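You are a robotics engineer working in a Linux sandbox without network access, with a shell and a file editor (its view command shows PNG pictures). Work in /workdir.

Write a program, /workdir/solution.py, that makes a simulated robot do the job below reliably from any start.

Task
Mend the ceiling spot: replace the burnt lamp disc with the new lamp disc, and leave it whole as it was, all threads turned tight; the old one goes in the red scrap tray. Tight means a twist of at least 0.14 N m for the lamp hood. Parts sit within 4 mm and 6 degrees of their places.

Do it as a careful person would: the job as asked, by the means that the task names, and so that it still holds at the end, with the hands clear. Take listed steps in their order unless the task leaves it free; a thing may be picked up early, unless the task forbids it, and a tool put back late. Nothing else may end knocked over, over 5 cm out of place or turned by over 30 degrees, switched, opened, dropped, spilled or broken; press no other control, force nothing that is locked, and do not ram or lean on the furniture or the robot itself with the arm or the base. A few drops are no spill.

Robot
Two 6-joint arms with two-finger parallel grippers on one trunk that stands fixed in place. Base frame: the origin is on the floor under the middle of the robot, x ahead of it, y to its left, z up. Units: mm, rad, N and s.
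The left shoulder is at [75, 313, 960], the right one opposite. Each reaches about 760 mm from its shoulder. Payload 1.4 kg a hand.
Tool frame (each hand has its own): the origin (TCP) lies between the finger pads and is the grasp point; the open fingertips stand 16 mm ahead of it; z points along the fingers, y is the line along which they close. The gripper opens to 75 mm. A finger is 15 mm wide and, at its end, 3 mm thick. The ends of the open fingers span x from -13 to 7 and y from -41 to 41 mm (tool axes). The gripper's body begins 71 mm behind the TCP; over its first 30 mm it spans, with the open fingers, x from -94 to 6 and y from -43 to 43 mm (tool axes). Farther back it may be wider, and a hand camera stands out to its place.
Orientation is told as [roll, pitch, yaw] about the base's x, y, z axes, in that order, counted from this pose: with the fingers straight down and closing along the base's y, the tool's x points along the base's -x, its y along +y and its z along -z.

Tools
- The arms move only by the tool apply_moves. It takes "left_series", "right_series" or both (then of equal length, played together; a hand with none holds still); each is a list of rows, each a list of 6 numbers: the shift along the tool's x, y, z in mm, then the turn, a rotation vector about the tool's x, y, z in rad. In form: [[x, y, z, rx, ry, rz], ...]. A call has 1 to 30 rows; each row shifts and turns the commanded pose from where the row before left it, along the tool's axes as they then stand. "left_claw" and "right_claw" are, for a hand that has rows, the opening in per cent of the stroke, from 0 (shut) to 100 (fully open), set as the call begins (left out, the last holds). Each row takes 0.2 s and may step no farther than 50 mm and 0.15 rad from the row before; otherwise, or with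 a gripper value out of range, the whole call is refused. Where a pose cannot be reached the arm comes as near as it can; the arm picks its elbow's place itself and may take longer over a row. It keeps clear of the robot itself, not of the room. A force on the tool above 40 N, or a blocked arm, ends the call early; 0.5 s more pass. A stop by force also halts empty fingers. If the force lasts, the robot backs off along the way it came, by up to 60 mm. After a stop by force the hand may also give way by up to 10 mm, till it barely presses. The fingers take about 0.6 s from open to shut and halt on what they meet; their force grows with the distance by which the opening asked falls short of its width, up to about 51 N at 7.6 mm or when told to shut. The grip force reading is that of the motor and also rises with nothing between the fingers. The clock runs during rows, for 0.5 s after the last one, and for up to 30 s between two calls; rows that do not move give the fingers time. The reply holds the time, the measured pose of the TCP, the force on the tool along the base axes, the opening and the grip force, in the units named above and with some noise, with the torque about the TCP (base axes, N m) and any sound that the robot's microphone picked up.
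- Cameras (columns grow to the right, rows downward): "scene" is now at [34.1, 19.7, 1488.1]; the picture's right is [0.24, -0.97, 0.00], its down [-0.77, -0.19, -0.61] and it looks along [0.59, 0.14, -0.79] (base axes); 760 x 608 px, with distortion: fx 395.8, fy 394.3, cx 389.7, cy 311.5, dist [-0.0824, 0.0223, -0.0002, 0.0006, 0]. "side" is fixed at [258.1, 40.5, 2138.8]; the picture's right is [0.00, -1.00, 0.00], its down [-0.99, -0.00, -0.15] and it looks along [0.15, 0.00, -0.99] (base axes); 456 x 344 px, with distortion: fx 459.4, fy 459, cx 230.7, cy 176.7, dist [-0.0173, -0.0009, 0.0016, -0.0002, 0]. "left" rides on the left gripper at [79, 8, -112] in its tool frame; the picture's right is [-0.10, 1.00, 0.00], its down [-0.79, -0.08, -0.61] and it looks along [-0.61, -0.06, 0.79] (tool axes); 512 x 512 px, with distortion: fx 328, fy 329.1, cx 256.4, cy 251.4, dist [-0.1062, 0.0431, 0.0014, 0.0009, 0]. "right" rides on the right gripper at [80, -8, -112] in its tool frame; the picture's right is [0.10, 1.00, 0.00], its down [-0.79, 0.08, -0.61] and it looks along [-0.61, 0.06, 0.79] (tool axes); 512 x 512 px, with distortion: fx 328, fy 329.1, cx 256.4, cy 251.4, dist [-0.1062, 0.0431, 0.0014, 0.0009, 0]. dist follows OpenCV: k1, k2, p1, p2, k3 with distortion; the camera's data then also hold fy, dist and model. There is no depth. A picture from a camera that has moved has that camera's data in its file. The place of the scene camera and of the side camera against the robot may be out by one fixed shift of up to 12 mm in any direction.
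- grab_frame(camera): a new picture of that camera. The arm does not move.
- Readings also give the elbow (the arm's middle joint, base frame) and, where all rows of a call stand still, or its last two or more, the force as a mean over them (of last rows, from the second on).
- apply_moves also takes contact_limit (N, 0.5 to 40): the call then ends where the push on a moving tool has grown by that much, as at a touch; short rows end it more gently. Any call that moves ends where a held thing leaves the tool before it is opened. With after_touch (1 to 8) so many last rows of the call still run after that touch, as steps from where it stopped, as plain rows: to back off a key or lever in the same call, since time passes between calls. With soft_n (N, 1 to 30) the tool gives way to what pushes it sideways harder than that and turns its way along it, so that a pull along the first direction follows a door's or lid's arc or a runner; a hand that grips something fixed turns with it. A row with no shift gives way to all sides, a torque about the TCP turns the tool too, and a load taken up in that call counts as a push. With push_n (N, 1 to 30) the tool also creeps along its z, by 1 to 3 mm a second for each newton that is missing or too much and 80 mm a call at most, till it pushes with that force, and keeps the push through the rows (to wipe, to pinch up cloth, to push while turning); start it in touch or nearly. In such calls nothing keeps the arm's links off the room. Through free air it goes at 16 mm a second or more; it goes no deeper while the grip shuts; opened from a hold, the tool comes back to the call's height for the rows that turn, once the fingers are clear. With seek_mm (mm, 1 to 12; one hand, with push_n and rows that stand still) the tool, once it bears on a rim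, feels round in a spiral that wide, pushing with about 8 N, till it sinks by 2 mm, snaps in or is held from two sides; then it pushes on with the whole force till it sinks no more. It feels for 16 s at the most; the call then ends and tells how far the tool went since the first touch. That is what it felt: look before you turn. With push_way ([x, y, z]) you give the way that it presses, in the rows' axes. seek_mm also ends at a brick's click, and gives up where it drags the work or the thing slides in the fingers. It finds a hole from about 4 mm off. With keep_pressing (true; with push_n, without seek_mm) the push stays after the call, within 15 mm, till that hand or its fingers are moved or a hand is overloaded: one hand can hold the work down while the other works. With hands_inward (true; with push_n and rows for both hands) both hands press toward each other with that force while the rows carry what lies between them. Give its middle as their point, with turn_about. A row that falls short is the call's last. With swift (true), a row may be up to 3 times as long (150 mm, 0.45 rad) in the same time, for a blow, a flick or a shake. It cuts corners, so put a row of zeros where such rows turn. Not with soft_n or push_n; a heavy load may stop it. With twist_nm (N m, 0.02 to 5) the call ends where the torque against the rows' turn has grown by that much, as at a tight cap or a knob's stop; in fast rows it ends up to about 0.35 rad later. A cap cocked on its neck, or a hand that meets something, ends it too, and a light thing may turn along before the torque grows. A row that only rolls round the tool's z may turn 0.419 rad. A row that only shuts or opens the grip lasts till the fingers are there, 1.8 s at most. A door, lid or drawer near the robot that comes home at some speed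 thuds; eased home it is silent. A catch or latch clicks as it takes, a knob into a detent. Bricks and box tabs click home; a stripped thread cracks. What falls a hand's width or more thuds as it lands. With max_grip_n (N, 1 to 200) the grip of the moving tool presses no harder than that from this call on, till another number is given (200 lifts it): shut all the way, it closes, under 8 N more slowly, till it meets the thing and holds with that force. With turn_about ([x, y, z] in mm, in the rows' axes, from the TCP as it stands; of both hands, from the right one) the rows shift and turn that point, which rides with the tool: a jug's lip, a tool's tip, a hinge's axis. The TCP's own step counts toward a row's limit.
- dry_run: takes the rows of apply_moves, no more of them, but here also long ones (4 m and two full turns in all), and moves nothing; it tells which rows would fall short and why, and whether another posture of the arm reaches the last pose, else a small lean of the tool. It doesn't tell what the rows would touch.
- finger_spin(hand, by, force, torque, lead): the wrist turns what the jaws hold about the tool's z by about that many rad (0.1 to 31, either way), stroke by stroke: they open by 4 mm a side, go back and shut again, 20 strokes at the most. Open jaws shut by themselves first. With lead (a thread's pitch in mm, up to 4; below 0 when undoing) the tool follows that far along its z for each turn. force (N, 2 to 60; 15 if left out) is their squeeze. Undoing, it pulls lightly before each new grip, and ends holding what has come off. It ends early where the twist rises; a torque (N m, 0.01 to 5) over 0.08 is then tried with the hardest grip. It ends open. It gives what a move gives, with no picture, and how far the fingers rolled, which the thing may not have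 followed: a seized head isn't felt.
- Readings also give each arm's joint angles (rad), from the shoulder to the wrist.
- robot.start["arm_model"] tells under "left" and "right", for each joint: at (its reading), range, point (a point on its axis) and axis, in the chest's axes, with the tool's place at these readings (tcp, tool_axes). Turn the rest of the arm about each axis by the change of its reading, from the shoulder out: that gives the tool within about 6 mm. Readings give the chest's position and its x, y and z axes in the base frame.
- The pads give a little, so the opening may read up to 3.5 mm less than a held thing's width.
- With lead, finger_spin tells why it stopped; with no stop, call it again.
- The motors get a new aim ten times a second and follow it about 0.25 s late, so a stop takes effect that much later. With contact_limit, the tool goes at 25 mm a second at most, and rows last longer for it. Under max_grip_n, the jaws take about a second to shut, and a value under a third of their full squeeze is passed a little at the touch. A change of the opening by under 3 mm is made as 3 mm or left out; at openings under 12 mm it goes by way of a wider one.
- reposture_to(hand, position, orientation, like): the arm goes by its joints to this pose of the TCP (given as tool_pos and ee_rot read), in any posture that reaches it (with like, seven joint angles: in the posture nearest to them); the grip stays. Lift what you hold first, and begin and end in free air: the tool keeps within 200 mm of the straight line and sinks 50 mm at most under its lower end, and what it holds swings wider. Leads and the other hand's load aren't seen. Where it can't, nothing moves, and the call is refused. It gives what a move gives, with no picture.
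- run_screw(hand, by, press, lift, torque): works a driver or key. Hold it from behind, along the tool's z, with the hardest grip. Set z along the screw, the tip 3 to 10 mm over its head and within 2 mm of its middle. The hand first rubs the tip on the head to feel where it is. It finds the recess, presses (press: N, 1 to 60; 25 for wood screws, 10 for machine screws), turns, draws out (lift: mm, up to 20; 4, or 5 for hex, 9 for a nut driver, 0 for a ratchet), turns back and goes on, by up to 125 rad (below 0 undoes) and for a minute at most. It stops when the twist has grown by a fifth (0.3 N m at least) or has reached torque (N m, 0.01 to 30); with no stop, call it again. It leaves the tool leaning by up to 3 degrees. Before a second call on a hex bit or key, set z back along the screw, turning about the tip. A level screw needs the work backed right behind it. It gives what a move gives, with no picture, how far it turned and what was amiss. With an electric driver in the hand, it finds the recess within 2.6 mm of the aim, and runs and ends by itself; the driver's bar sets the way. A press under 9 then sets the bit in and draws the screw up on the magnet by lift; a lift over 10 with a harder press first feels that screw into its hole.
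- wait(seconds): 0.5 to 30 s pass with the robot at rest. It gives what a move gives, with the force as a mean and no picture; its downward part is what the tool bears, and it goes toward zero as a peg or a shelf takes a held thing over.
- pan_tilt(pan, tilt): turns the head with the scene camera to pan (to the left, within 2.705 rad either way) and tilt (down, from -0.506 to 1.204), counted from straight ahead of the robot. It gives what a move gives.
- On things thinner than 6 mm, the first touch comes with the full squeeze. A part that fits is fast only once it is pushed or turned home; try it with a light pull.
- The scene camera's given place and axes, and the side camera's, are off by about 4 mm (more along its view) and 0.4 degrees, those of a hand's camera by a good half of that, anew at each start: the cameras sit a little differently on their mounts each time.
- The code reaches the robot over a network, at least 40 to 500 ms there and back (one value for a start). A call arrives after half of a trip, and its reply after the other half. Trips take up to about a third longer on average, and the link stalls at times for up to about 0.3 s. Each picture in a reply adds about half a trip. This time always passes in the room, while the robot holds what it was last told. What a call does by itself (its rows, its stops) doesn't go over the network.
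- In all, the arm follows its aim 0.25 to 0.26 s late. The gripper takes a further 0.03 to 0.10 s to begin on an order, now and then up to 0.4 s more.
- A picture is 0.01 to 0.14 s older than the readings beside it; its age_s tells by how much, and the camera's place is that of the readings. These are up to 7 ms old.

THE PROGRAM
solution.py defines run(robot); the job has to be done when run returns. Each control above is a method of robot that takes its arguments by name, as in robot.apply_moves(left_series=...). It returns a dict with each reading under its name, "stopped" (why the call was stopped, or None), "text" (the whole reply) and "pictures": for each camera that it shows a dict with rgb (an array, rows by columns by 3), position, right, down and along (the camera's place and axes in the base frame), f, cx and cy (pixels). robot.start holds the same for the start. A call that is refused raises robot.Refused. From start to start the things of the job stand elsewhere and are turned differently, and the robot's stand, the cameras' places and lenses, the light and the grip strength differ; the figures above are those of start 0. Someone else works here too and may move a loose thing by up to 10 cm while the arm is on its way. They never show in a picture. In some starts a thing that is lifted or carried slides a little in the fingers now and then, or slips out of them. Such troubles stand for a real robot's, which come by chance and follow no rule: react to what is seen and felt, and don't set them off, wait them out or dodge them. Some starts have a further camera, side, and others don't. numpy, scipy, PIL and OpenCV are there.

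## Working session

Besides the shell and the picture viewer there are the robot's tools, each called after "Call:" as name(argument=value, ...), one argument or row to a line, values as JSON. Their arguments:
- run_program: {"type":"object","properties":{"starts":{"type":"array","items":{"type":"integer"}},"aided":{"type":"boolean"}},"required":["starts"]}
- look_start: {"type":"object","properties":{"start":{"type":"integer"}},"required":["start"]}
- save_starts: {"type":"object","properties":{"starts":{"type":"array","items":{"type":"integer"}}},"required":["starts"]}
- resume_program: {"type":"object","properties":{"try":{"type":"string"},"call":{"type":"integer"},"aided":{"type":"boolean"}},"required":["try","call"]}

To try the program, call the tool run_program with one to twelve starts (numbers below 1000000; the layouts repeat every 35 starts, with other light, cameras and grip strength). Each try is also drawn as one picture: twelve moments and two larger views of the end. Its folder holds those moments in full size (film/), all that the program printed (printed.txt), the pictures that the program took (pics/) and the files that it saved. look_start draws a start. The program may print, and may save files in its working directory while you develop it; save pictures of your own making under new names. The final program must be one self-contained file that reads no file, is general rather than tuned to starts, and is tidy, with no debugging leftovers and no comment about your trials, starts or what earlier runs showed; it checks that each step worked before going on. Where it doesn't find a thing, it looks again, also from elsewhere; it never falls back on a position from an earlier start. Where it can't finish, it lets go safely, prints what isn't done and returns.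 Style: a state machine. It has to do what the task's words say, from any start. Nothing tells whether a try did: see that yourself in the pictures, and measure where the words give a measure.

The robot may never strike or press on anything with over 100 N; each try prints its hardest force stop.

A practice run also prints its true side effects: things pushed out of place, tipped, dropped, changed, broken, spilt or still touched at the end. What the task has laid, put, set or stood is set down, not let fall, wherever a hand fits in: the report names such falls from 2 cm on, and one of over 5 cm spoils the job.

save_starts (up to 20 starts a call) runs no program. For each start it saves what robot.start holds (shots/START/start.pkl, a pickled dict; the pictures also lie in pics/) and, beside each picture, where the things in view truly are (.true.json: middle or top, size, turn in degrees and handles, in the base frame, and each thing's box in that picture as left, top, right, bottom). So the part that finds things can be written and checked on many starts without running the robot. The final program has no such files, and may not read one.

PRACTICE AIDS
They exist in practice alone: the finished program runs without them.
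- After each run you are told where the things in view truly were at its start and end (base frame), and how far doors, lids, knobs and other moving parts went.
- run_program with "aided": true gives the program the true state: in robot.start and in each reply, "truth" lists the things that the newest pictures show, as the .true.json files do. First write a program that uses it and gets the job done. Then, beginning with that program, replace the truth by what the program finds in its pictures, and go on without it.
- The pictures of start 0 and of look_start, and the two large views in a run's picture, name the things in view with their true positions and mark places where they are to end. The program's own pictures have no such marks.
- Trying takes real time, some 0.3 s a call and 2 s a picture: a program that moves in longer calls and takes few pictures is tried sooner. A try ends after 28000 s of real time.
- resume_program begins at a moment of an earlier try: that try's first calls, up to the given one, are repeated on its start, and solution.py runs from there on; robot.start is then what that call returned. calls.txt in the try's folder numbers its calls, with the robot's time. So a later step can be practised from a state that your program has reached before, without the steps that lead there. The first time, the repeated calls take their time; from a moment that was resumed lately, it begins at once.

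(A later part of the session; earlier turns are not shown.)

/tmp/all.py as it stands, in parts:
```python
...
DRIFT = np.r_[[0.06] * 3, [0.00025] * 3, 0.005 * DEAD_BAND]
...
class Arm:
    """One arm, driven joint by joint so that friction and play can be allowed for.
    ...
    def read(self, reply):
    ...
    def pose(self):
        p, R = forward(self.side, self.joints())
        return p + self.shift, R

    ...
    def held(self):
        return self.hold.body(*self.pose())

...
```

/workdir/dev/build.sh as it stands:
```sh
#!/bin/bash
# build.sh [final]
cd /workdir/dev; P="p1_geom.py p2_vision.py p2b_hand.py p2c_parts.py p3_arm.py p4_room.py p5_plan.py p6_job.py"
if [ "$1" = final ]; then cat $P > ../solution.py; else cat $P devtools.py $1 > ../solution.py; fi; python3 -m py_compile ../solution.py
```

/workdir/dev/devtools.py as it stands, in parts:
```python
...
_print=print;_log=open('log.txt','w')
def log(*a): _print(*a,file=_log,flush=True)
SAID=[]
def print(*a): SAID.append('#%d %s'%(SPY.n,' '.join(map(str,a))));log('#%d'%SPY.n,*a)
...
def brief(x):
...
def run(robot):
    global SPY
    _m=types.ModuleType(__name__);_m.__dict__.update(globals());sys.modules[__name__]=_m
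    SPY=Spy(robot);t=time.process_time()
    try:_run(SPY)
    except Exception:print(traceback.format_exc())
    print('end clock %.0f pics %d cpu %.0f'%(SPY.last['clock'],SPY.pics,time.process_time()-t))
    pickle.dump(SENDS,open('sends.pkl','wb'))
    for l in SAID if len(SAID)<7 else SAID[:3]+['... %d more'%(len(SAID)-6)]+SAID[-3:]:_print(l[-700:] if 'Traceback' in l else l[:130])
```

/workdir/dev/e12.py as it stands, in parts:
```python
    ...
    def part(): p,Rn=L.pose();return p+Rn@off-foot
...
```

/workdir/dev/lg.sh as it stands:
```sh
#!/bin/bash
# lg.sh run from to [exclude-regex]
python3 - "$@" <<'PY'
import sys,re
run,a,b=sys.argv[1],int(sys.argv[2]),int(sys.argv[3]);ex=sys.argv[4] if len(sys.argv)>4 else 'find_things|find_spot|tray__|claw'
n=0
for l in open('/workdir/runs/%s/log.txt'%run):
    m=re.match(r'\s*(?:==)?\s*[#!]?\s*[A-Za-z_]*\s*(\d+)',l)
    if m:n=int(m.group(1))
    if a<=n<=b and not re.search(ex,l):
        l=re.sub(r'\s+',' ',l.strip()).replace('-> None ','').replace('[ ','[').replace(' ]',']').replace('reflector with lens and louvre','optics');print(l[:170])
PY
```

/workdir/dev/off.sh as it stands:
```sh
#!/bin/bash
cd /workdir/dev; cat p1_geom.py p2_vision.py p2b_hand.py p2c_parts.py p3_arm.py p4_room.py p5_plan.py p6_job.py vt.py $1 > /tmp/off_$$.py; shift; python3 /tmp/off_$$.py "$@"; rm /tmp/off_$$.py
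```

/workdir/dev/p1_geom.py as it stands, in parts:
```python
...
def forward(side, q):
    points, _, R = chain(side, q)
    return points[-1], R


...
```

Call:
run_program(
  starts=[67,68,69,70,71,72,73,74,75,76,77,78],
  aided=true,
)

```text
start 67: the program ran to its end; ended at 590 s after 310 calls; force stops 0; side effects: none; picture: runs/042_start67/film.png
truly, at the start (base frame, mm): spot lamp base middle [534.0, 166.0, 769.0], turned -43.0 degrees; new lamp disc middle [465.0, 329.0, 749.0], turned 133.0 degrees; frosted lens middle [534.0, 166.0, 830.0], turned -43.0 degrees; louvre middle [534.0, 166.0, 841.0], turned -43.0 degrees; lamp hood middle [534.0, 166.0, 817.0], turned -43.0 degrees; red scrap tray top [374.0, 161.0, 744.0], turned 47.0 degrees; scrap tray middle [374.0, 161.0, 751.0], turned 47.0 degrees; riser pipe middle [145.0, 576.0, 770.0], turned -45.0 degrees; leaflet middle [622.0, 413.0, 873.0], turned -46.0 degrees; vent cap middle [49.0, 530.0, 748.0], turned -45.0 degrees; press top middle [198.0, 636.0, 750.0], turned -45.0 degrees
truly, at the end (base frame, mm): spot lamp base middle [533.0, 168.0, 769.0], turned -46.0 degrees; new lamp disc middle [533.0, 169.0, 801.0], turned 107.0 degrees; frosted lens middle [534.0, 169.0, 830.0], turned -47.0 degrees; louvre middle [533.0, 169.0, 841.0], turned -47.0 degrees; lamp hood middle [533.0, 168.0, 817.0], turned 63.0 degrees; burnt lamp disc middle [373.0, 162.0, 753.0], turned -63.0 degrees; red scrap tray top [374.0, 161.0, 744.0], turned 47.0 degrees; riser pipe middle [145.0, 576.0, 770.0], turned -45.0 degrees; scrap tray middle [374.0, 161.0, 751.0], turned 47.0 degrees; vent cap middle [49.0, 530.0, 748.0], turned -45.0 degrees; press top middle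 [198.0, 636.0, 750.0], turned -45.0 degrees; leaflet middle [622.0, 413.0, 873.0], turned -46.0 degrees; pump body middle [22.0, 657.0, 769.0], turned -45.0 degrees
#310 Done: the new disc is in, the hood is tight and the burnt disc lies in the tray.
#310 end clock 589 pics 97 cpu 31

start 68: the program ran to its end; ended at 640 s after 355 calls; force stops 0; side effects: none; picture: runs/042_start68/film.png
truly, at the start (base frame, mm): spot lamp base middle [379.0, 48.0, 769.0], turned -18.0 degrees; new lamp disc middle [317.0, 148.0, 749.0], turned -134.0 degrees; frosted lens middle [379.0, 48.0, 830.0], turned -18.0 degrees; louvre middle [379.0, 48.0, 841.0], turned -18.0 degrees; lamp hood middle [379.0, 48.0, 817.0], turned -18.0 degrees; red scrap tray top [474.0, -78.0, 744.0], turned -45.0 degrees; leaflet middle [519.0, 254.0, 873.0], turned -53.0 degrees; scrap tray middle [474.0, -78.0, 751.0], turned -45.0 degrees
truly, at the end (base frame, mm): spot lamp base middle [382.0, 49.0, 769.0], turned -20.0 degrees; new lamp disc middle [381.0, 49.0, 801.0], turned -146.0 degrees; frosted lens middle [381.0, 48.0, 830.0], turned -38.0 degrees; louvre middle [381.0, 48.0, 841.0], turned -38.0 degrees; lamp hood middle [382.0, 49.0, 817.0], turned 54.0 degrees; burnt lamp disc middle [472.0, -77.0, 753.0], turned -26.0 degrees; red scrap tray top [474.0, -78.0, 744.0], turned -45.0 degrees; leaflet middle [519.0, 254.0, 873.0], turned -53.0 degrees; riser pipe middle [39.0, 541.0, 770.0], turned -45.0 degrees; press top middle [92.0, 601.0, 750.0], turned -45.0 degrees; scrap tray middle [474.0, -78.0, 751.0], turned -45.0 degrees; vent cap middle [-57.0, 495.0, 748.0], turned -45.0 degrees
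#230 Trouble in put_on: the left arm was stopped: stopped in row 7 (left hand): the held thing left the tool; the commanded pose i
#355 Done: the new disc is in, the hood is tight and the burnt disc lies in the tray.
#355 end clock 640 pics 114 cpu 36

start 69: the program ran to its end; ended at 635 s after 337 calls; force stops 0; side effects: none; picture: runs/042_start69/film.png
truly, at the start (base frame, mm): spot lamp base middle [324.0, 153.0, 769.0], turned -42.0 degrees; new lamp disc middle [463.0, -46.0, 749.0], turned -82.0 degrees; frosted lens middle [324.0, 153.0, 830.0], turned -42.0 degrees; louvre middle [324.0, 153.0, 841.0], turned -42.0 degrees; lamp hood middle [324.0, 153.0, 817.0], turned -42.0 degrees; red scrap tray top [545.0, -148.0, 744.0], turned -45.0 degrees; leaflet middle [574.0, 243.0, 873.0], turned -35.0 degrees; scrap tray middle [545.0, -148.0, 751.0], turned -45.0 degrees
truly, at the end (base frame, mm): spot lamp base middle [323.0, 151.0, 769.0], turned -44.0 degrees; new lamp disc middle [323.0, 151.0, 801.0], turned -35.0 degrees; frosted lens middle [323.0, 152.0, 830.0], turned -45.0 degrees; louvre middle [323.0, 152.0, 841.0], turned -46.0 degrees; lamp hood middle [323.0, 151.0, 817.0], turned 68.0 degrees; burnt lamp disc middle [546.0, -150.0, 753.0], turned -73.0 degrees; red scrap tray top [545.0, -148.0, 744.0], turned -45.0 degrees; press top middle [162.0, 530.0, 750.0], turned -45.0 degrees; pump body middle [-13.0, 550.0, 769.0], turned -45.0 degrees; leaflet middle [574.0, 243.0, 873.0], turned -35.0 degrees; leaflet middle [183.0, 749.0, 873.0], turned -45.0 degrees; scrap tray middle [545.0, -148.0, 751.0], turned -45.0 degrees
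#337 Done: the new disc is in, the hood is tight and the burnt disc lies in the tray.
#337 end clock 635 pics 109 cpu 30

start 70: the program ran to its end; ended at 598 s after 318 calls; force stops 0; side effects: none; picture: runs/042_start70/film.png
truly, at the start (base frame, mm): spot lamp base middle [477.0, 114.0, 769.0], turned 32.0 degrees; new lamp disc middle [326.0, 23.0, 749.0], turned 172.0 degrees; louvre middle [477.0, 114.0, 841.0], turned 32.0 degrees; lamp hood middle [477.0, 114.0, 817.0], turned 32.0 degrees; red scrap tray top [545.0, -148.0, 744.0], turned -45.0 degrees; press top middle [162.0, 530.0, 750.0], turned -45.0 degrees; riser pipe middle [109.0, 470.0, 770.0], turned -45.0 degrees; leaflet middle [183.0, 749.0, 873.0], turned -45.0 degrees; pump body middle [-13.0, 550.0, 769.0], turned -45.0 degrees; scrap tray middle [545.0, -148.0, 751.0], turned -45.0 degrees; leaflet middle [586.0, 344.0, 873.0], turned -52.0 degrees; bellows middle [-106.0, 672.0, 776.0], turned -45.0 degrees
truly, at the end (base frame, mm): spot lamp base middle [476.0, 116.0, 769.0], turned 29.0 degrees; new lamp disc middle [476.0, 115.0, 801.0], turned -171.0 degrees; louvre middle [477.0, 116.0, 841.0], turned 29.0 degrees; lamp hood middle [476.0, 116.0, 817.0], turned 135.0 degrees; burnt lamp disc middle [546.0, -148.0, 753.0], turned 17.0 degrees; red scrap tray top [545.0, -148.0, 744.0], turned -45.0 degrees; riser pipe middle [109.0, 470.0, 770.0], turned -45.0 degrees; press top middle [162.0, 530.0, 750.0], turned -45.0 degrees; leaflet middle [586.0, 344.0, 873.0], turned -52.0 degrees; pump body middle [-13.0, 550.0, 769.0], turned -45.0 degrees; leaflet middle [183.0, 749.0, 873.0], turned -45.0 degrees; scrap tray middle [545.0,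 -148.0, 751.0], turned -45.0 degrees
#318 Done: the new disc is in, the hood is tight and the burnt disc lies in the tray.
#318 end clock 598 pics 102 cpu 27

start 71: the program ran to its end; ended at 703 s after 321 calls; force stops 0; side effects: none; picture: runs/042_start71/film.png
truly, at the start (base frame, mm): spot lamp base middle [350.0, 112.0, 769.0], turned -92.0 degrees; new lamp disc middle [260.0, 262.0, 749.0], turned -88.0 degrees; frosted lens middle [350.0, 112.0, 830.0], turned -92.0 degrees; louvre middle [350.0, 112.0, 841.0], turned -92.0 degrees; lamp hood middle [350.0, 112.0, 817.0], turned -92.0 degrees; red scrap tray top [474.0, -7.0, 744.0], turned -45.0 degrees; leaflet middle [468.0, 379.0, 873.0], turned -27.0 degrees; scrap tray middle [474.0, -7.0, 751.0], turned -45.0 degrees
truly, at the end (base frame, mm): spot lamp base middle [350.0, 115.0, 769.0], turned -93.0 degrees; new lamp disc middle [350.0, 114.0, 801.0], turned -56.0 degrees; frosted lens middle [351.0, 114.0, 830.0], turned -95.0 degrees; louvre middle [351.0, 114.0, 841.0], turned -94.0 degrees; lamp hood middle [350.0, 115.0, 817.0], turned 45.0 degrees; burnt lamp disc middle [477.0, -6.0, 753.0], turned -59.0 degrees; red scrap tray top [474.0, -7.0, 744.0], turned -45.0 degrees; leaflet middle [468.0, 379.0, 873.0], turned -27.0 degrees; spout middle [28.0, 521.0, 754.0], turned -5.0 degrees; vent cap middle [-57.0, 566.0, 748.0], turned -45.0 degrees; scrap tray middle [474.0, -7.0, 751.0], turned -45.0 degrees
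#204 Trouble in put_on: the hood is not where it was
#321 Done: the new disc is in, the hood is tight and the burnt disc lies in the tray.
#321 end clock 703 pics 101 cpu 30

start 72: the program ran to its end; ended at 639 s after 312 calls; force stops 0; side effects: none; picture: runs/042_start72/film.png
truly, at the start (base frame, mm): spot lamp base middle [437.0, -8.0, 769.0], turned -53.0 degrees; new lamp disc middle [433.0, 181.0, 749.0], turned -98.0 degrees; frosted lens middle [437.0, -8.0, 830.0], turned -53.0 degrees; louvre middle [437.0, -8.0, 841.0], turned -53.0 degrees; lamp hood middle [437.0, -8.0, 817.0], turned -53.0 degrees; red scrap tray top [583.0, 75.0, 744.0], turned 90.0 degrees; spout middle [170.0, 379.0, 754.0], turned -5.0 degrees; scrap tray middle [583.0, 75.0, 751.0], turned 90.0 degrees
truly, at the end (base frame, mm): spot lamp base middle [440.0, -10.0, 769.0], turned -52.0 degrees; new lamp disc middle [440.0, -10.0, 801.0], turned -123.0 degrees; frosted lens middle [442.0, -11.0, 830.0], turned -53.0 degrees; louvre middle [442.0, -11.0, 841.0], turned -53.0 degrees; lamp hood middle [440.0, -10.0, 817.0], turned 51.0 degrees; burnt lamp disc middle [582.0, 76.0, 753.0], turned -22.0 degrees; red scrap tray top [583.0, 75.0, 744.0], turned 90.0 degrees; riser pipe middle [180.0, 470.0, 770.0], turned -45.0 degrees; spout middle [170.0, 379.0, 754.0], turned -5.0 degrees; press top middle [233.0, 530.0, 750.0], turned -45.0 degrees; pump body middle [57.0, 551.0, 769.0], turned -45.0 degrees; leaflet middle [253.0, 749.0, 873.0], turned -45.0 degrees
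#312 Done: the new disc is in, the hood is tight and the burnt disc lies in the tray.
#312 end clock 639 pics 97 cpu 25

start 73: the program ran to its end; ended at 591 s after 311 calls; force stops 0; side effects: none; picture: runs/042_start73/film.png
truly, at the start (base frame, mm): spot lamp base middle [494.0, 135.0, 769.0], turned -108.0 degrees; new lamp disc middle [263.0, 152.0, 749.0], turned -41.0 degrees; frosted lens middle [494.0, 135.0, 830.0], turned -108.0 degrees; louvre middle [494.0, 135.0, 841.0], turned -108.0 degrees; lamp hood middle [494.0, 135.0, 817.0], turned -108.0 degrees; red scrap tray top [509.0, -113.0, 744.0], turned -45.0 degrees; leaflet middle [568.0, 346.0, 873.0], turned -45.0 degrees; scrap tray middle [509.0, -113.0, 751.0], turned -45.0 degrees
truly, at the end (base frame, mm): spot lamp base middle [493.0, 133.0, 769.0], turned -108.0 degrees; new lamp disc middle [493.0, 133.0, 801.0], turned -5.0 degrees; frosted lens middle [493.0, 134.0, 830.0], turned -109.0 degrees; louvre middle [493.0, 134.0, 841.0], turned -109.0 degrees; lamp hood middle [493.0, 133.0, 817.0], turned 6.0 degrees; burnt lamp disc middle [511.0, -116.0, 753.0], turned -127.0 degrees; red scrap tray top [510.0, -114.0, 744.0], turned -45.0 degrees; riser pipe middle [74.0, 506.0, 770.0], turned -45.0 degrees; press top middle [127.0, 566.0, 750.0], turned -45.0 degrees; leaflet middle [568.0, 346.0, 873.0], turned -45.0 degrees; scrap tray middle [510.0, -114.0, 751.0], turned -45.0 degrees; pump body middle [-49.0, 586.0, 769.0], turned -45.0 degrees; leaflet middle [147.0, 784.0, 873.0], turned -45.0 degrees
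#311 Done: the new disc is in, the hood is tight and the burnt disc lies in the tray.
#311 end clock 590 pics 98 cpu 26

start 74: the program ran to its end; ended at 637 s after 329 calls; force stops 0; side effects: none; picture: runs/042_start74/film.png
truly, at the start (base frame, mm): spot lamp base middle [450.0, 38.0, 769.0], turned -68.0 degrees; new lamp disc middle [379.0, 173.0, 749.0], turned 132.0 degrees; frosted lens middle [450.0, 38.0, 830.0], turned -68.0 degrees; louvre middle [450.0, 38.0, 841.0], turned -68.0 degrees; lamp hood middle [450.0, 38.0, 817.0], turned -68.0 degrees; red scrap tray top [615.0, -78.0, 744.0], turned -45.0 degrees; spout middle [170.0, 450.0, 754.0], turned -5.0 degrees; leaflet middle [616.0, 371.0, 873.0], turned -34.0 degrees; scrap tray middle [615.0, -78.0, 751.0], turned -45.0 degrees
truly, at the end (base frame, mm): spot lamp base middle [454.0, 36.0, 769.0], turned -69.0 degrees; new lamp disc middle [454.0, 37.0, 801.0], turned 151.0 degrees; frosted lens middle [455.0, 37.0, 830.0], turned -70.0 degrees; louvre middle [455.0, 37.0, 841.0], turned -70.0 degrees; lamp hood middle [454.0, 36.0, 817.0], turned 42.0 degrees; burnt lamp disc middle [618.0, -77.0, 753.0], turned -74.0 degrees; red scrap tray top [615.0, -78.0, 744.0], turned -45.0 degrees; spout middle [170.0, 450.0, 754.0], turned -5.0 degrees; riser pipe middle [180.0, 541.0, 770.0], turned -45.0 degrees; vent cap middle [85.0, 495.0, 748.0], turned -45.0 degrees; press top middle [233.0, 601.0, 750.0], turned -45.0 degrees; leaflet middle [616.0, 371.0, 873.0], turned -34.0 degrees
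#329 Done: the new disc is in, the hood is tight and the burnt disc lies in the tray.
#329 end clock 637 pics 107 cpu 30

start 75: the program ran to its end; ended at 628 s after 335 calls; force stops 0; side effects: none; picture: runs/042_start75/film.png
truly, at the start (base frame, mm): spot lamp base middle [408.0, 230.0, 769.0], turned -86.0 degrees; new lamp disc middle [196.0, 158.0, 749.0], turned -41.0 degrees; frosted lens middle [408.0, 230.0, 830.0], turned -86.0 degrees; louvre middle [408.0, 230.0, 841.0], turned -86.0 degrees; lamp hood middle [408.0, 230.0, 817.0], turned -86.0 degrees; red scrap tray top [509.0, -42.0, 744.0], turned -45.0 degrees; leaflet middle [490.0, 399.0, 873.0], turned -44.0 degrees; scrap tray middle [509.0, -42.0, 751.0], turned -45.0 degrees; spout middle [64.0, 485.0, 754.0], turned -5.0 degrees; riser pipe middle [74.0, 576.0, 770.0], turned -45.0 degrees
truly, at the end (base frame, mm): spot lamp base middle [408.0, 230.0, 769.0], turned -87.0 degrees; new lamp disc middle [408.0, 230.0, 801.0], turned -75.0 degrees; frosted lens middle [409.0, 231.0, 830.0], turned -88.0 degrees; louvre middle [410.0, 231.0, 841.0], turned -88.0 degrees; lamp hood middle [408.0, 230.0, 817.0], turned 32.0 degrees; burnt lamp disc middle [512.0, -41.0, 753.0], turned -88.0 degrees; red scrap tray top [509.0, -42.0, 744.0], turned -45.0 degrees; leaflet middle [490.0, 399.0, 873.0], turned -44.0 degrees; spout middle [64.0, 485.0, 754.0], turned -5.0 degrees; riser pipe middle [74.0, 576.0, 770.0], turned -45.0 degrees; press top middle [127.0, 636.0, 750.0], turned -45.0 degrees; vent cap middle [-21.0, 530.0, 748.0], turned -45.0 degrees; scrap tray middle [509.0, -42.0, 751.0], turned -45.0 degrees
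#335 Done: the new disc is in, the hood is tight and the burnt disc lies in the tray.
#335 end clock 627 pics 107 cpu 27

start 76: the program ran to its end; ended at 760 s after 346 calls; force stops 0; side effects: none; picture: runs/042_start76/film.png
truly, at the start (base frame, mm): spot lamp base middle [390.0, 25.0, 769.0], turned -45.0 degrees; new lamp disc middle [338.0, 147.0, 749.0], turned 95.0 degrees; frosted lens middle [390.0, 25.0, 830.0], turned -45.0 degrees; louvre middle [390.0, 25.0, 841.0], turned -45.0 degrees; lamp hood middle [390.0, 25.0, 817.0], turned -45.0 degrees; red scrap tray top [545.0, -78.0, 744.0], turned -45.0 degrees; scrap tray middle [545.0, -78.0, 751.0], turned -45.0 degrees; leaflet middle [535.0, 382.0, 873.0], turned -29.0 degrees
truly, at the end (base frame, mm): spot lamp base middle [392.0, 26.0, 769.0], turned -47.0 degrees; new lamp disc middle [392.0, 26.0, 801.0], turned 80.0 degrees; frosted lens middle [392.0, 26.0, 830.0], turned -37.0 degrees; louvre middle [392.0, 26.0, 841.0], turned -39.0 degrees; lamp hood middle [392.0, 26.0, 817.0], turned 65.0 degrees; burnt lamp disc middle [545.0, -75.0, 753.0], turned -51.0 degrees; red scrap tray top [545.0, -78.0, 744.0], turned -45.0 degrees; leaflet middle [535.0, 382.0, 873.0], turned -29.0 degrees; press top middle [162.0, 601.0, 750.0], turned -45.0 degrees; pump body middle [-13.0, 621.0, 769.0], turned -45.0 degrees; scrap tray middle [545.0, -78.0, 751.0], turned -45.0 degrees
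#346 Done: the new disc is in, the hood is tight and the burnt disc lies in the tray.
#346 end clock 759 pics 114 cpu 31

start 77: the program ran to its end; ended at 646 s after 319 calls; force stops 0; side effects: none; picture: runs/042_start77/film.png
truly, at the start (base frame, mm): spot lamp base middle [541.0, 109.0, 769.0], turned -36.0 degrees; new lamp disc middle [437.0, 64.0, 749.0], turned 38.0 degrees; louvre middle [541.0, 109.0, 841.0], turned -36.0 degrees; lamp hood middle [541.0, 109.0, 817.0], turned -36.0 degrees; red scrap tray top [651.0, -42.0, 744.0], turned -45.0 degrees; spout middle [205.0, 486.0, 754.0], turned -5.0 degrees; scrap tray middle [651.0, -42.0, 751.0], turned -45.0 degrees
truly, at the end (base frame, mm): spot lamp base middle [539.0, 111.0, 769.0], turned -36.0 degrees; new lamp disc middle [539.0, 111.0, 801.0], turned 42.0 degrees; louvre middle [539.0, 111.0, 841.0], turned -36.0 degrees; lamp hood middle [539.0, 111.0, 817.0], turned 56.0 degrees; burnt lamp disc middle [657.0, -37.0, 753.0], turned -36.0 degrees; red scrap tray top [651.0, -42.0, 744.0], turned -45.0 degrees; spout middle [205.0, 486.0, 754.0], turned -5.0 degrees; riser pipe middle [215.0, 576.0, 770.0], turned -45.0 degrees; press top middle [268.0, 637.0, 750.0], turned -45.0 degrees; pump body middle [93.0, 657.0, 769.0], turned -45.0 degrees
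#319 Done: the new disc is in, the hood is tight and the burnt disc lies in the tray.
#319 end clock 646 pics 102 cpu 27

start 78: the program ran to its end; ended at 620 s after 302 calls; force stops 0; side effects: none; picture: runs/042_start78/film.png
truly, at the start (base frame, mm): spot lamp base middle [431.0, 320.0, 769.0], turned -25.0 degrees; new lamp disc middle [343.0, 143.0, 749.0], turned -46.0 degrees; frosted lens middle [431.0, 320.0, 830.0], turned -25.0 degrees; louvre middle [431.0, 320.0, 841.0], turned -25.0 degrees; lamp hood middle [431.0, 320.0, 817.0], turned -25.0 degrees; red scrap tray top [489.0, 155.0, 744.0], turned -80.0 degrees; spout middle [99.0, 521.0, 754.0], turned -5.0 degrees; leaflet middle [589.0, 423.0, 873.0], turned -47.0 degrees; riser pipe middle [110.0, 612.0, 770.0], turned -45.0 degrees; press top middle [163.0, 672.0, 750.0], turned -45.0 degrees; scrap tray middle [489.0, 155.0, 751.0], turned -80.0 degrees; vent cap middle [14.0, 566.0, 748.0], turned -45.0 degrees; pump body middle [-13.0, 692.0, 769.0], turned -45.0 degrees
truly, at the end (base frame, mm): spot lamp base middle [432.0, 320.0, 769.0], turned -26.0 degrees; new lamp disc middle [432.0, 321.0, 801.0], turned -18.0 degrees; frosted lens middle [433.0, 321.0, 830.0], turned -27.0 degrees; louvre middle [433.0, 321.0, 841.0], turned -27.0 degrees; lamp hood middle [432.0, 320.0, 817.0], turned 85.0 degrees; burnt lamp disc middle [491.0, 157.0, 753.0], turned -32.0 degrees; red scrap tray top [489.0, 155.0, 744.0], turned -80.0 degrees; spout middle [99.0, 521.0, 754.0], turned -5.0 degrees; riser pipe middle [110.0, 612.0, 770.0], turned -45.0 degrees; vent cap middle [14.0, 566.0, 748.0], turned -45.0 degrees; press top middle [163.0, 672.0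, 750.0], turned -45.0 degrees; leaflet middle [589.0, 423.0, 873.0], turned -47.0 degrees; scrap tray middle [489.0, 155.0, 751.0], turned -80.0 degrees
#302 Done: the new disc is in, the hood is tight and the burnt disc lies in the tray.
#302 end clock 620 pics 94 cpu 26
```

```bash
cd /workdir/dev; ./lg.sh 042_start68 222 262 'tray__|claw|search \d|measure|find' | cut -c1-190 | head -40; cd ../runs; grep -l "held thing left" */log.txt; ls -d 0[2-4]*_* | wc -l; grep -c . 042_start68/calls.txt; grep -n "left the tool" -r 0*/calls.txt | cut -c1-200 | head
```

```text
place_part 223 (hood B[276.3 253.7 742.4] ax[0.3 -0.5] q0.75 e86) -> None
place_part 225 (hood B[275.8 253.3 742.1] ax[0.4 -0.8] q0.72 e96) -> None
glide 226 approach z42.7 miss r0.1 t1.1 z-0.1
place_part 227 (hood B[276.1 252.9 741.8] ax[0.4 -0.7] q0.72 e99) -> None
T 229 hood 290 257 777 y95 t0
place_part 229 (hood B[276.3 254.1 741.7] ax[0.6 -0.6] q0.70 e83) -> None
== recover 230 t=404
== put_aside 233 t=409
== survey 233 t=409
T 236 hood 308 255 776 y80 t0
place_part 236 (hood B[293.4 248.4 742.9] ax[0. -0.] q0.88 e39) -> None
== inspect 236 t=414
== survey 238 t=419
place_part 241 (hood B[293.7 249.6 743.] ax[0. 0.] q0.89 e40) -> None
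== put_on 241 t=429
carry 241 (hood table[294. 250. 743.] base[364. 42. 788.]) -> (0.11 left 0.26 -0.61 0.26 -0.70 base[364. 42. 788.])
place_part 243 (hood B[294.2 252.5 742.1] ax[0.2 -0.7] q0.73 e85) -> None
place_part 245 (hood B[294.2 251.8 742.] ax[0.4 -0.7] q0.70 e95) -> None
glide 246 approach z42.6 miss r-1.1 t-0.4 z-0.4
place_part 247 (hood B[294. 251.9 742.] ax[0.3 -0.8] q0.68 e92) -> None
T 249 hood 308 254 777 y80 t0
place_part 249 (hood B[293.6 250.4 742.] ax[0.3 -0.7] q0.68 e79) -> None
T 252 hood 377 46 934 y75 t0
see_hold 252 -> [10.49 0.19 54.27] [-25.8 -1.11 -96.61] gap 57.0
T 254 hood 383 53 906 y75 t0
see_hold 254 -> [10.55 0.06 54.3] [-25.88 -1.22 -96.59] gap 57.0
glide 255 slip_on z126.0 miss r-1.3 t0.5 z-0.6
T 256 hood 380 51 898 y74 t0
see_hold 256 -> [10.58 0.05 54.35] [-26.05 -1.25 -96.54] gap 57.0
glide 257 slip_on z119.1 miss r-0.9 t0.5 z-1.2
T 258 hood 379 48 891 y74 t1
see_hold 258 -> [10.57 -0.02 54.26] [-26.11 -1.34 -96.52] gap 57.0
glide 259 slip_on z114.9 miss r-0.9 t0.2 z-0.5
T 260 hood 378 48 887 y73 t1
see_hold 260 -> [10.43 0.07 54.02] [-26.23 -1.27 -96.49] gap 57.0
glide 261 slip_on z100.4 miss r-0.7 t-0.1 z-0.1
T 262 hood 378 47 873 y73 t1
see_hold 262 -> [10.66 0. 54.47] [-26.11 -1.33 -96.52] gap 57.0
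025_start3/log.txt
028_start4/log.txt
029_start7/log.txt
032_start5/log.txt
036_start34/log.txt
042_start68/log.txt
122
355
```

```bash
cd /workdir/dev; cat > t48.py <<'E'
import re
for r in '025_start3 028_start4 029_start7 032_start5 036_start34 042_start68'.split():
    run='/workdir/runs/'+r;t=open(run+'/log.txt').read()
    try:S=pickle.load(open(run+'/sends.pkl','rb'))
    except:S=[]
    for m in re.finditer(r"! (\d+) apply_moves.*?row (\d+)[^\n]*held thing",t):
        n=int(m[1]);print(r,n,'row',m[2],[l for l in re.findall(r'carry (\d+) \((\S+)',t) if int(l[0])<n][-1:])
        for s in S:
            if n-3<=s['n']<=n:print('   ',s['n'],s.get('by'),len(s['aims']),forward(s['side'],s['m0'])[0].round(),forward(s['side'],s['m1'])[0].round(),forward(s['side'],s['aims'][-1])[0].round())
E
./off.sh t48.py; cat x_resume.py
```

```text
025_start3 140 row 7 [('128', 'burnt')]
    137 ['follow', 'move', 'pick', 'carry'] 4 [489. 133. 817.] [490. 132. 829.] [493. 128. 842.]
    139 ['follow', 'move', 'pick', 'carry'] 2 [490. 132. 829.] [489. 133. 835.] [493. 128. 848.]
    140 ['follow', 'move', 'travel', 'lay_in_tray'] 19 [489. 133. 835.] [451.  70. 872.] [ 508. -109.  804.]
028_start4 167 row 10 [('106', 'reflector')]
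    164 ['follow', 'move', 'park', 'survey'] 12 [308. 249. 893.] [ 247.  383. 1001.] [ 246.  387. 1004.]
    167 ['follow', 'move', 'travel', 'set_down'] 19 [ 247.  383. 1001.] [297. 273. 895.] [301. 248. 779.]
029_start7 376 row 4 [('366', 'hood')]
    373 ['claw', 'g', 'pick', 'carry'] 1 [417. 169. 804.] [417. 169. 803.] [411. 167. 796.]
    375 ['follow', 'move', 'pick', 'carry'] 7 [417. 169. 803.] [416. 170. 828.] [423. 163. 842.]
    376 ['follow', 'move', 'travel', 'mount'] 12 [416. 170. 828.] [453. 156. 910.] [534. 103. 932.]
032_start5 103 row 7 [('92', 'hood')]
    101 ['follow', 'move', 'pick', 'carry'] 4 [412. 229. 838.] [413. 230. 849.] [417. 228. 860.]
    103 ['follow', 'move', 'pick', 'carry'] 11 [413. 230. 849.] [414. 229. 906.] [415. 229. 925.]
036_start34 217 row 5 [('207', 'refle+lens+louvr')]
    214 ['claw', 'g', 'pick', 'carry'] 1 [501.  84. 765.] [500.  83. 763.] [492.  81. 751.]
    216 ['follow', 'move', 'pick', 'carry'] 7 [500.  83. 763.] [500.  84. 793.] [503.  75. 809.]
    217 ['follow', 'move', 'travel', 'mount'] 17 [500.  84. 793.] [488.  89. 907.] [323. 148. 853.]
042_start68 230 row 7 [('221', 'hood')]
    228 ['claw', 'g', 'pick', 'carry'] 1 [290. 251. 798.] [290. 252. 797.] [284. 252. 792.]
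    230 ['follow', 'move', 'pick', 'carry'] 9 [290. 252. 797.] [293. 251. 841.] [296. 250. 851.]


def _resume(self):
    j=pickle.load(open(RESUME,'rb'));rb=self.robot
    for k in 'table scene_shift thread tight scrapped'.split():setattr(self,k,getattr(j,k))
    mine={p.name:p for p in self.singles+self.piles}
    self.mounted=[mine[p.name] for p in j.mounted];self.set_thread(j.thread)
    for a,b in zip(self.arms,j.arms):
        a.cal.x=b.cal.x;a.cal.agreeing=9*b.calibrated;a.calibrated,a.wood,a.shift,a.band=b.calibrated,b.wood,b.shift,b.band
    self.place_spot(j.spot.foot,True)
    for p in j.loose:self.place_part(mine[p.name],Body(p.shape,p.body.foot,p.body.axis))
    self.leads=list(j.leads);self.unsure=j.unsure
    _jrun(self)
_jrun=Job.run;Job.run=_resume
```

```bash
cd /workdir/dev; cat > x_drop.py <<'E'


DROPS=[];_rng=np.random.default_rng();_send2=Arm.send;DROP_P=.33;DROP_N=2;DROP_ONLY=None;DROP_AT=None
def send(self,aims,**k):
    chain_=[sys._getframe(i).f_code.co_name for i in (1,2,3,4)]
    if self.hold and 'travel' in chain_ and chain_[3] in('mount','set_down','lay_in_tray') and len(DROPS)<DROP_N and _rng.random()<DROP_P and (not DROP_ONLY or DROP_ONLY in self.hold.part.name):
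        p0=self.pose()[0];d=np.array([np.linalg.norm(forward(self.side,a)[0]-forward(self.side,self.aim)[0]) for a in aims])
        want=DROP_AT or _rng.uniform(10,130);n=max(1,int(np.argmax(d>want)) if d.max()>want else len(aims)//2)
        _send2(self,aims[:n]);DROPS.append(1);part=self.hold.part
        print('DROP',brief(part),'in',chain_[3],'foot',(self.held().foot-[0,0,740]).round(),'from',self.hold.origin.round())
        _send2(self,[self.aim],**{self.side+'_claw':(part.width+5)/.75});_send2(self,[self.aim]*2,**{self.side+'_claw':0})
        self.aim,self.way,self.load=self.motors.copy(),np.zeros(6),np.zeros(6);self.doubt+=np.diag(100*DRIFT**2)
        return 'the held thing left the tool'
    return _send2(self,aims,**k)
Arm.send=send
MOST_TROUBLES=7
E
./build.sh x_drop.py; python3 - <<'E'
s=open('/workdir/dev/devtools.py').read()
s=s.replace("    for l in SAID if len(SAID)<7 else SAID[:3]+['... %d more'%(len(SAID)-6)]+SAID[-3:]:_print(l[-700:] if 'Traceback' in l else l[:130])",
"    S=[l.replace('Trouble in ','').replace('reflector with lens with louvre','pile') for l in SAID if 'left the tool' not in l or not globals().get('DROPS')]\n    for l in S if len(S)<9 else S[:5]+['... %d more'%(len(S)-8)]+S[-3:]:_print(l[-700:] if 'Traceback' in l else l[:110])")
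open('/workdir/dev/devtools.py','w').write(s)
E
./build.sh x_drop.py
```

```text
(no output)
```

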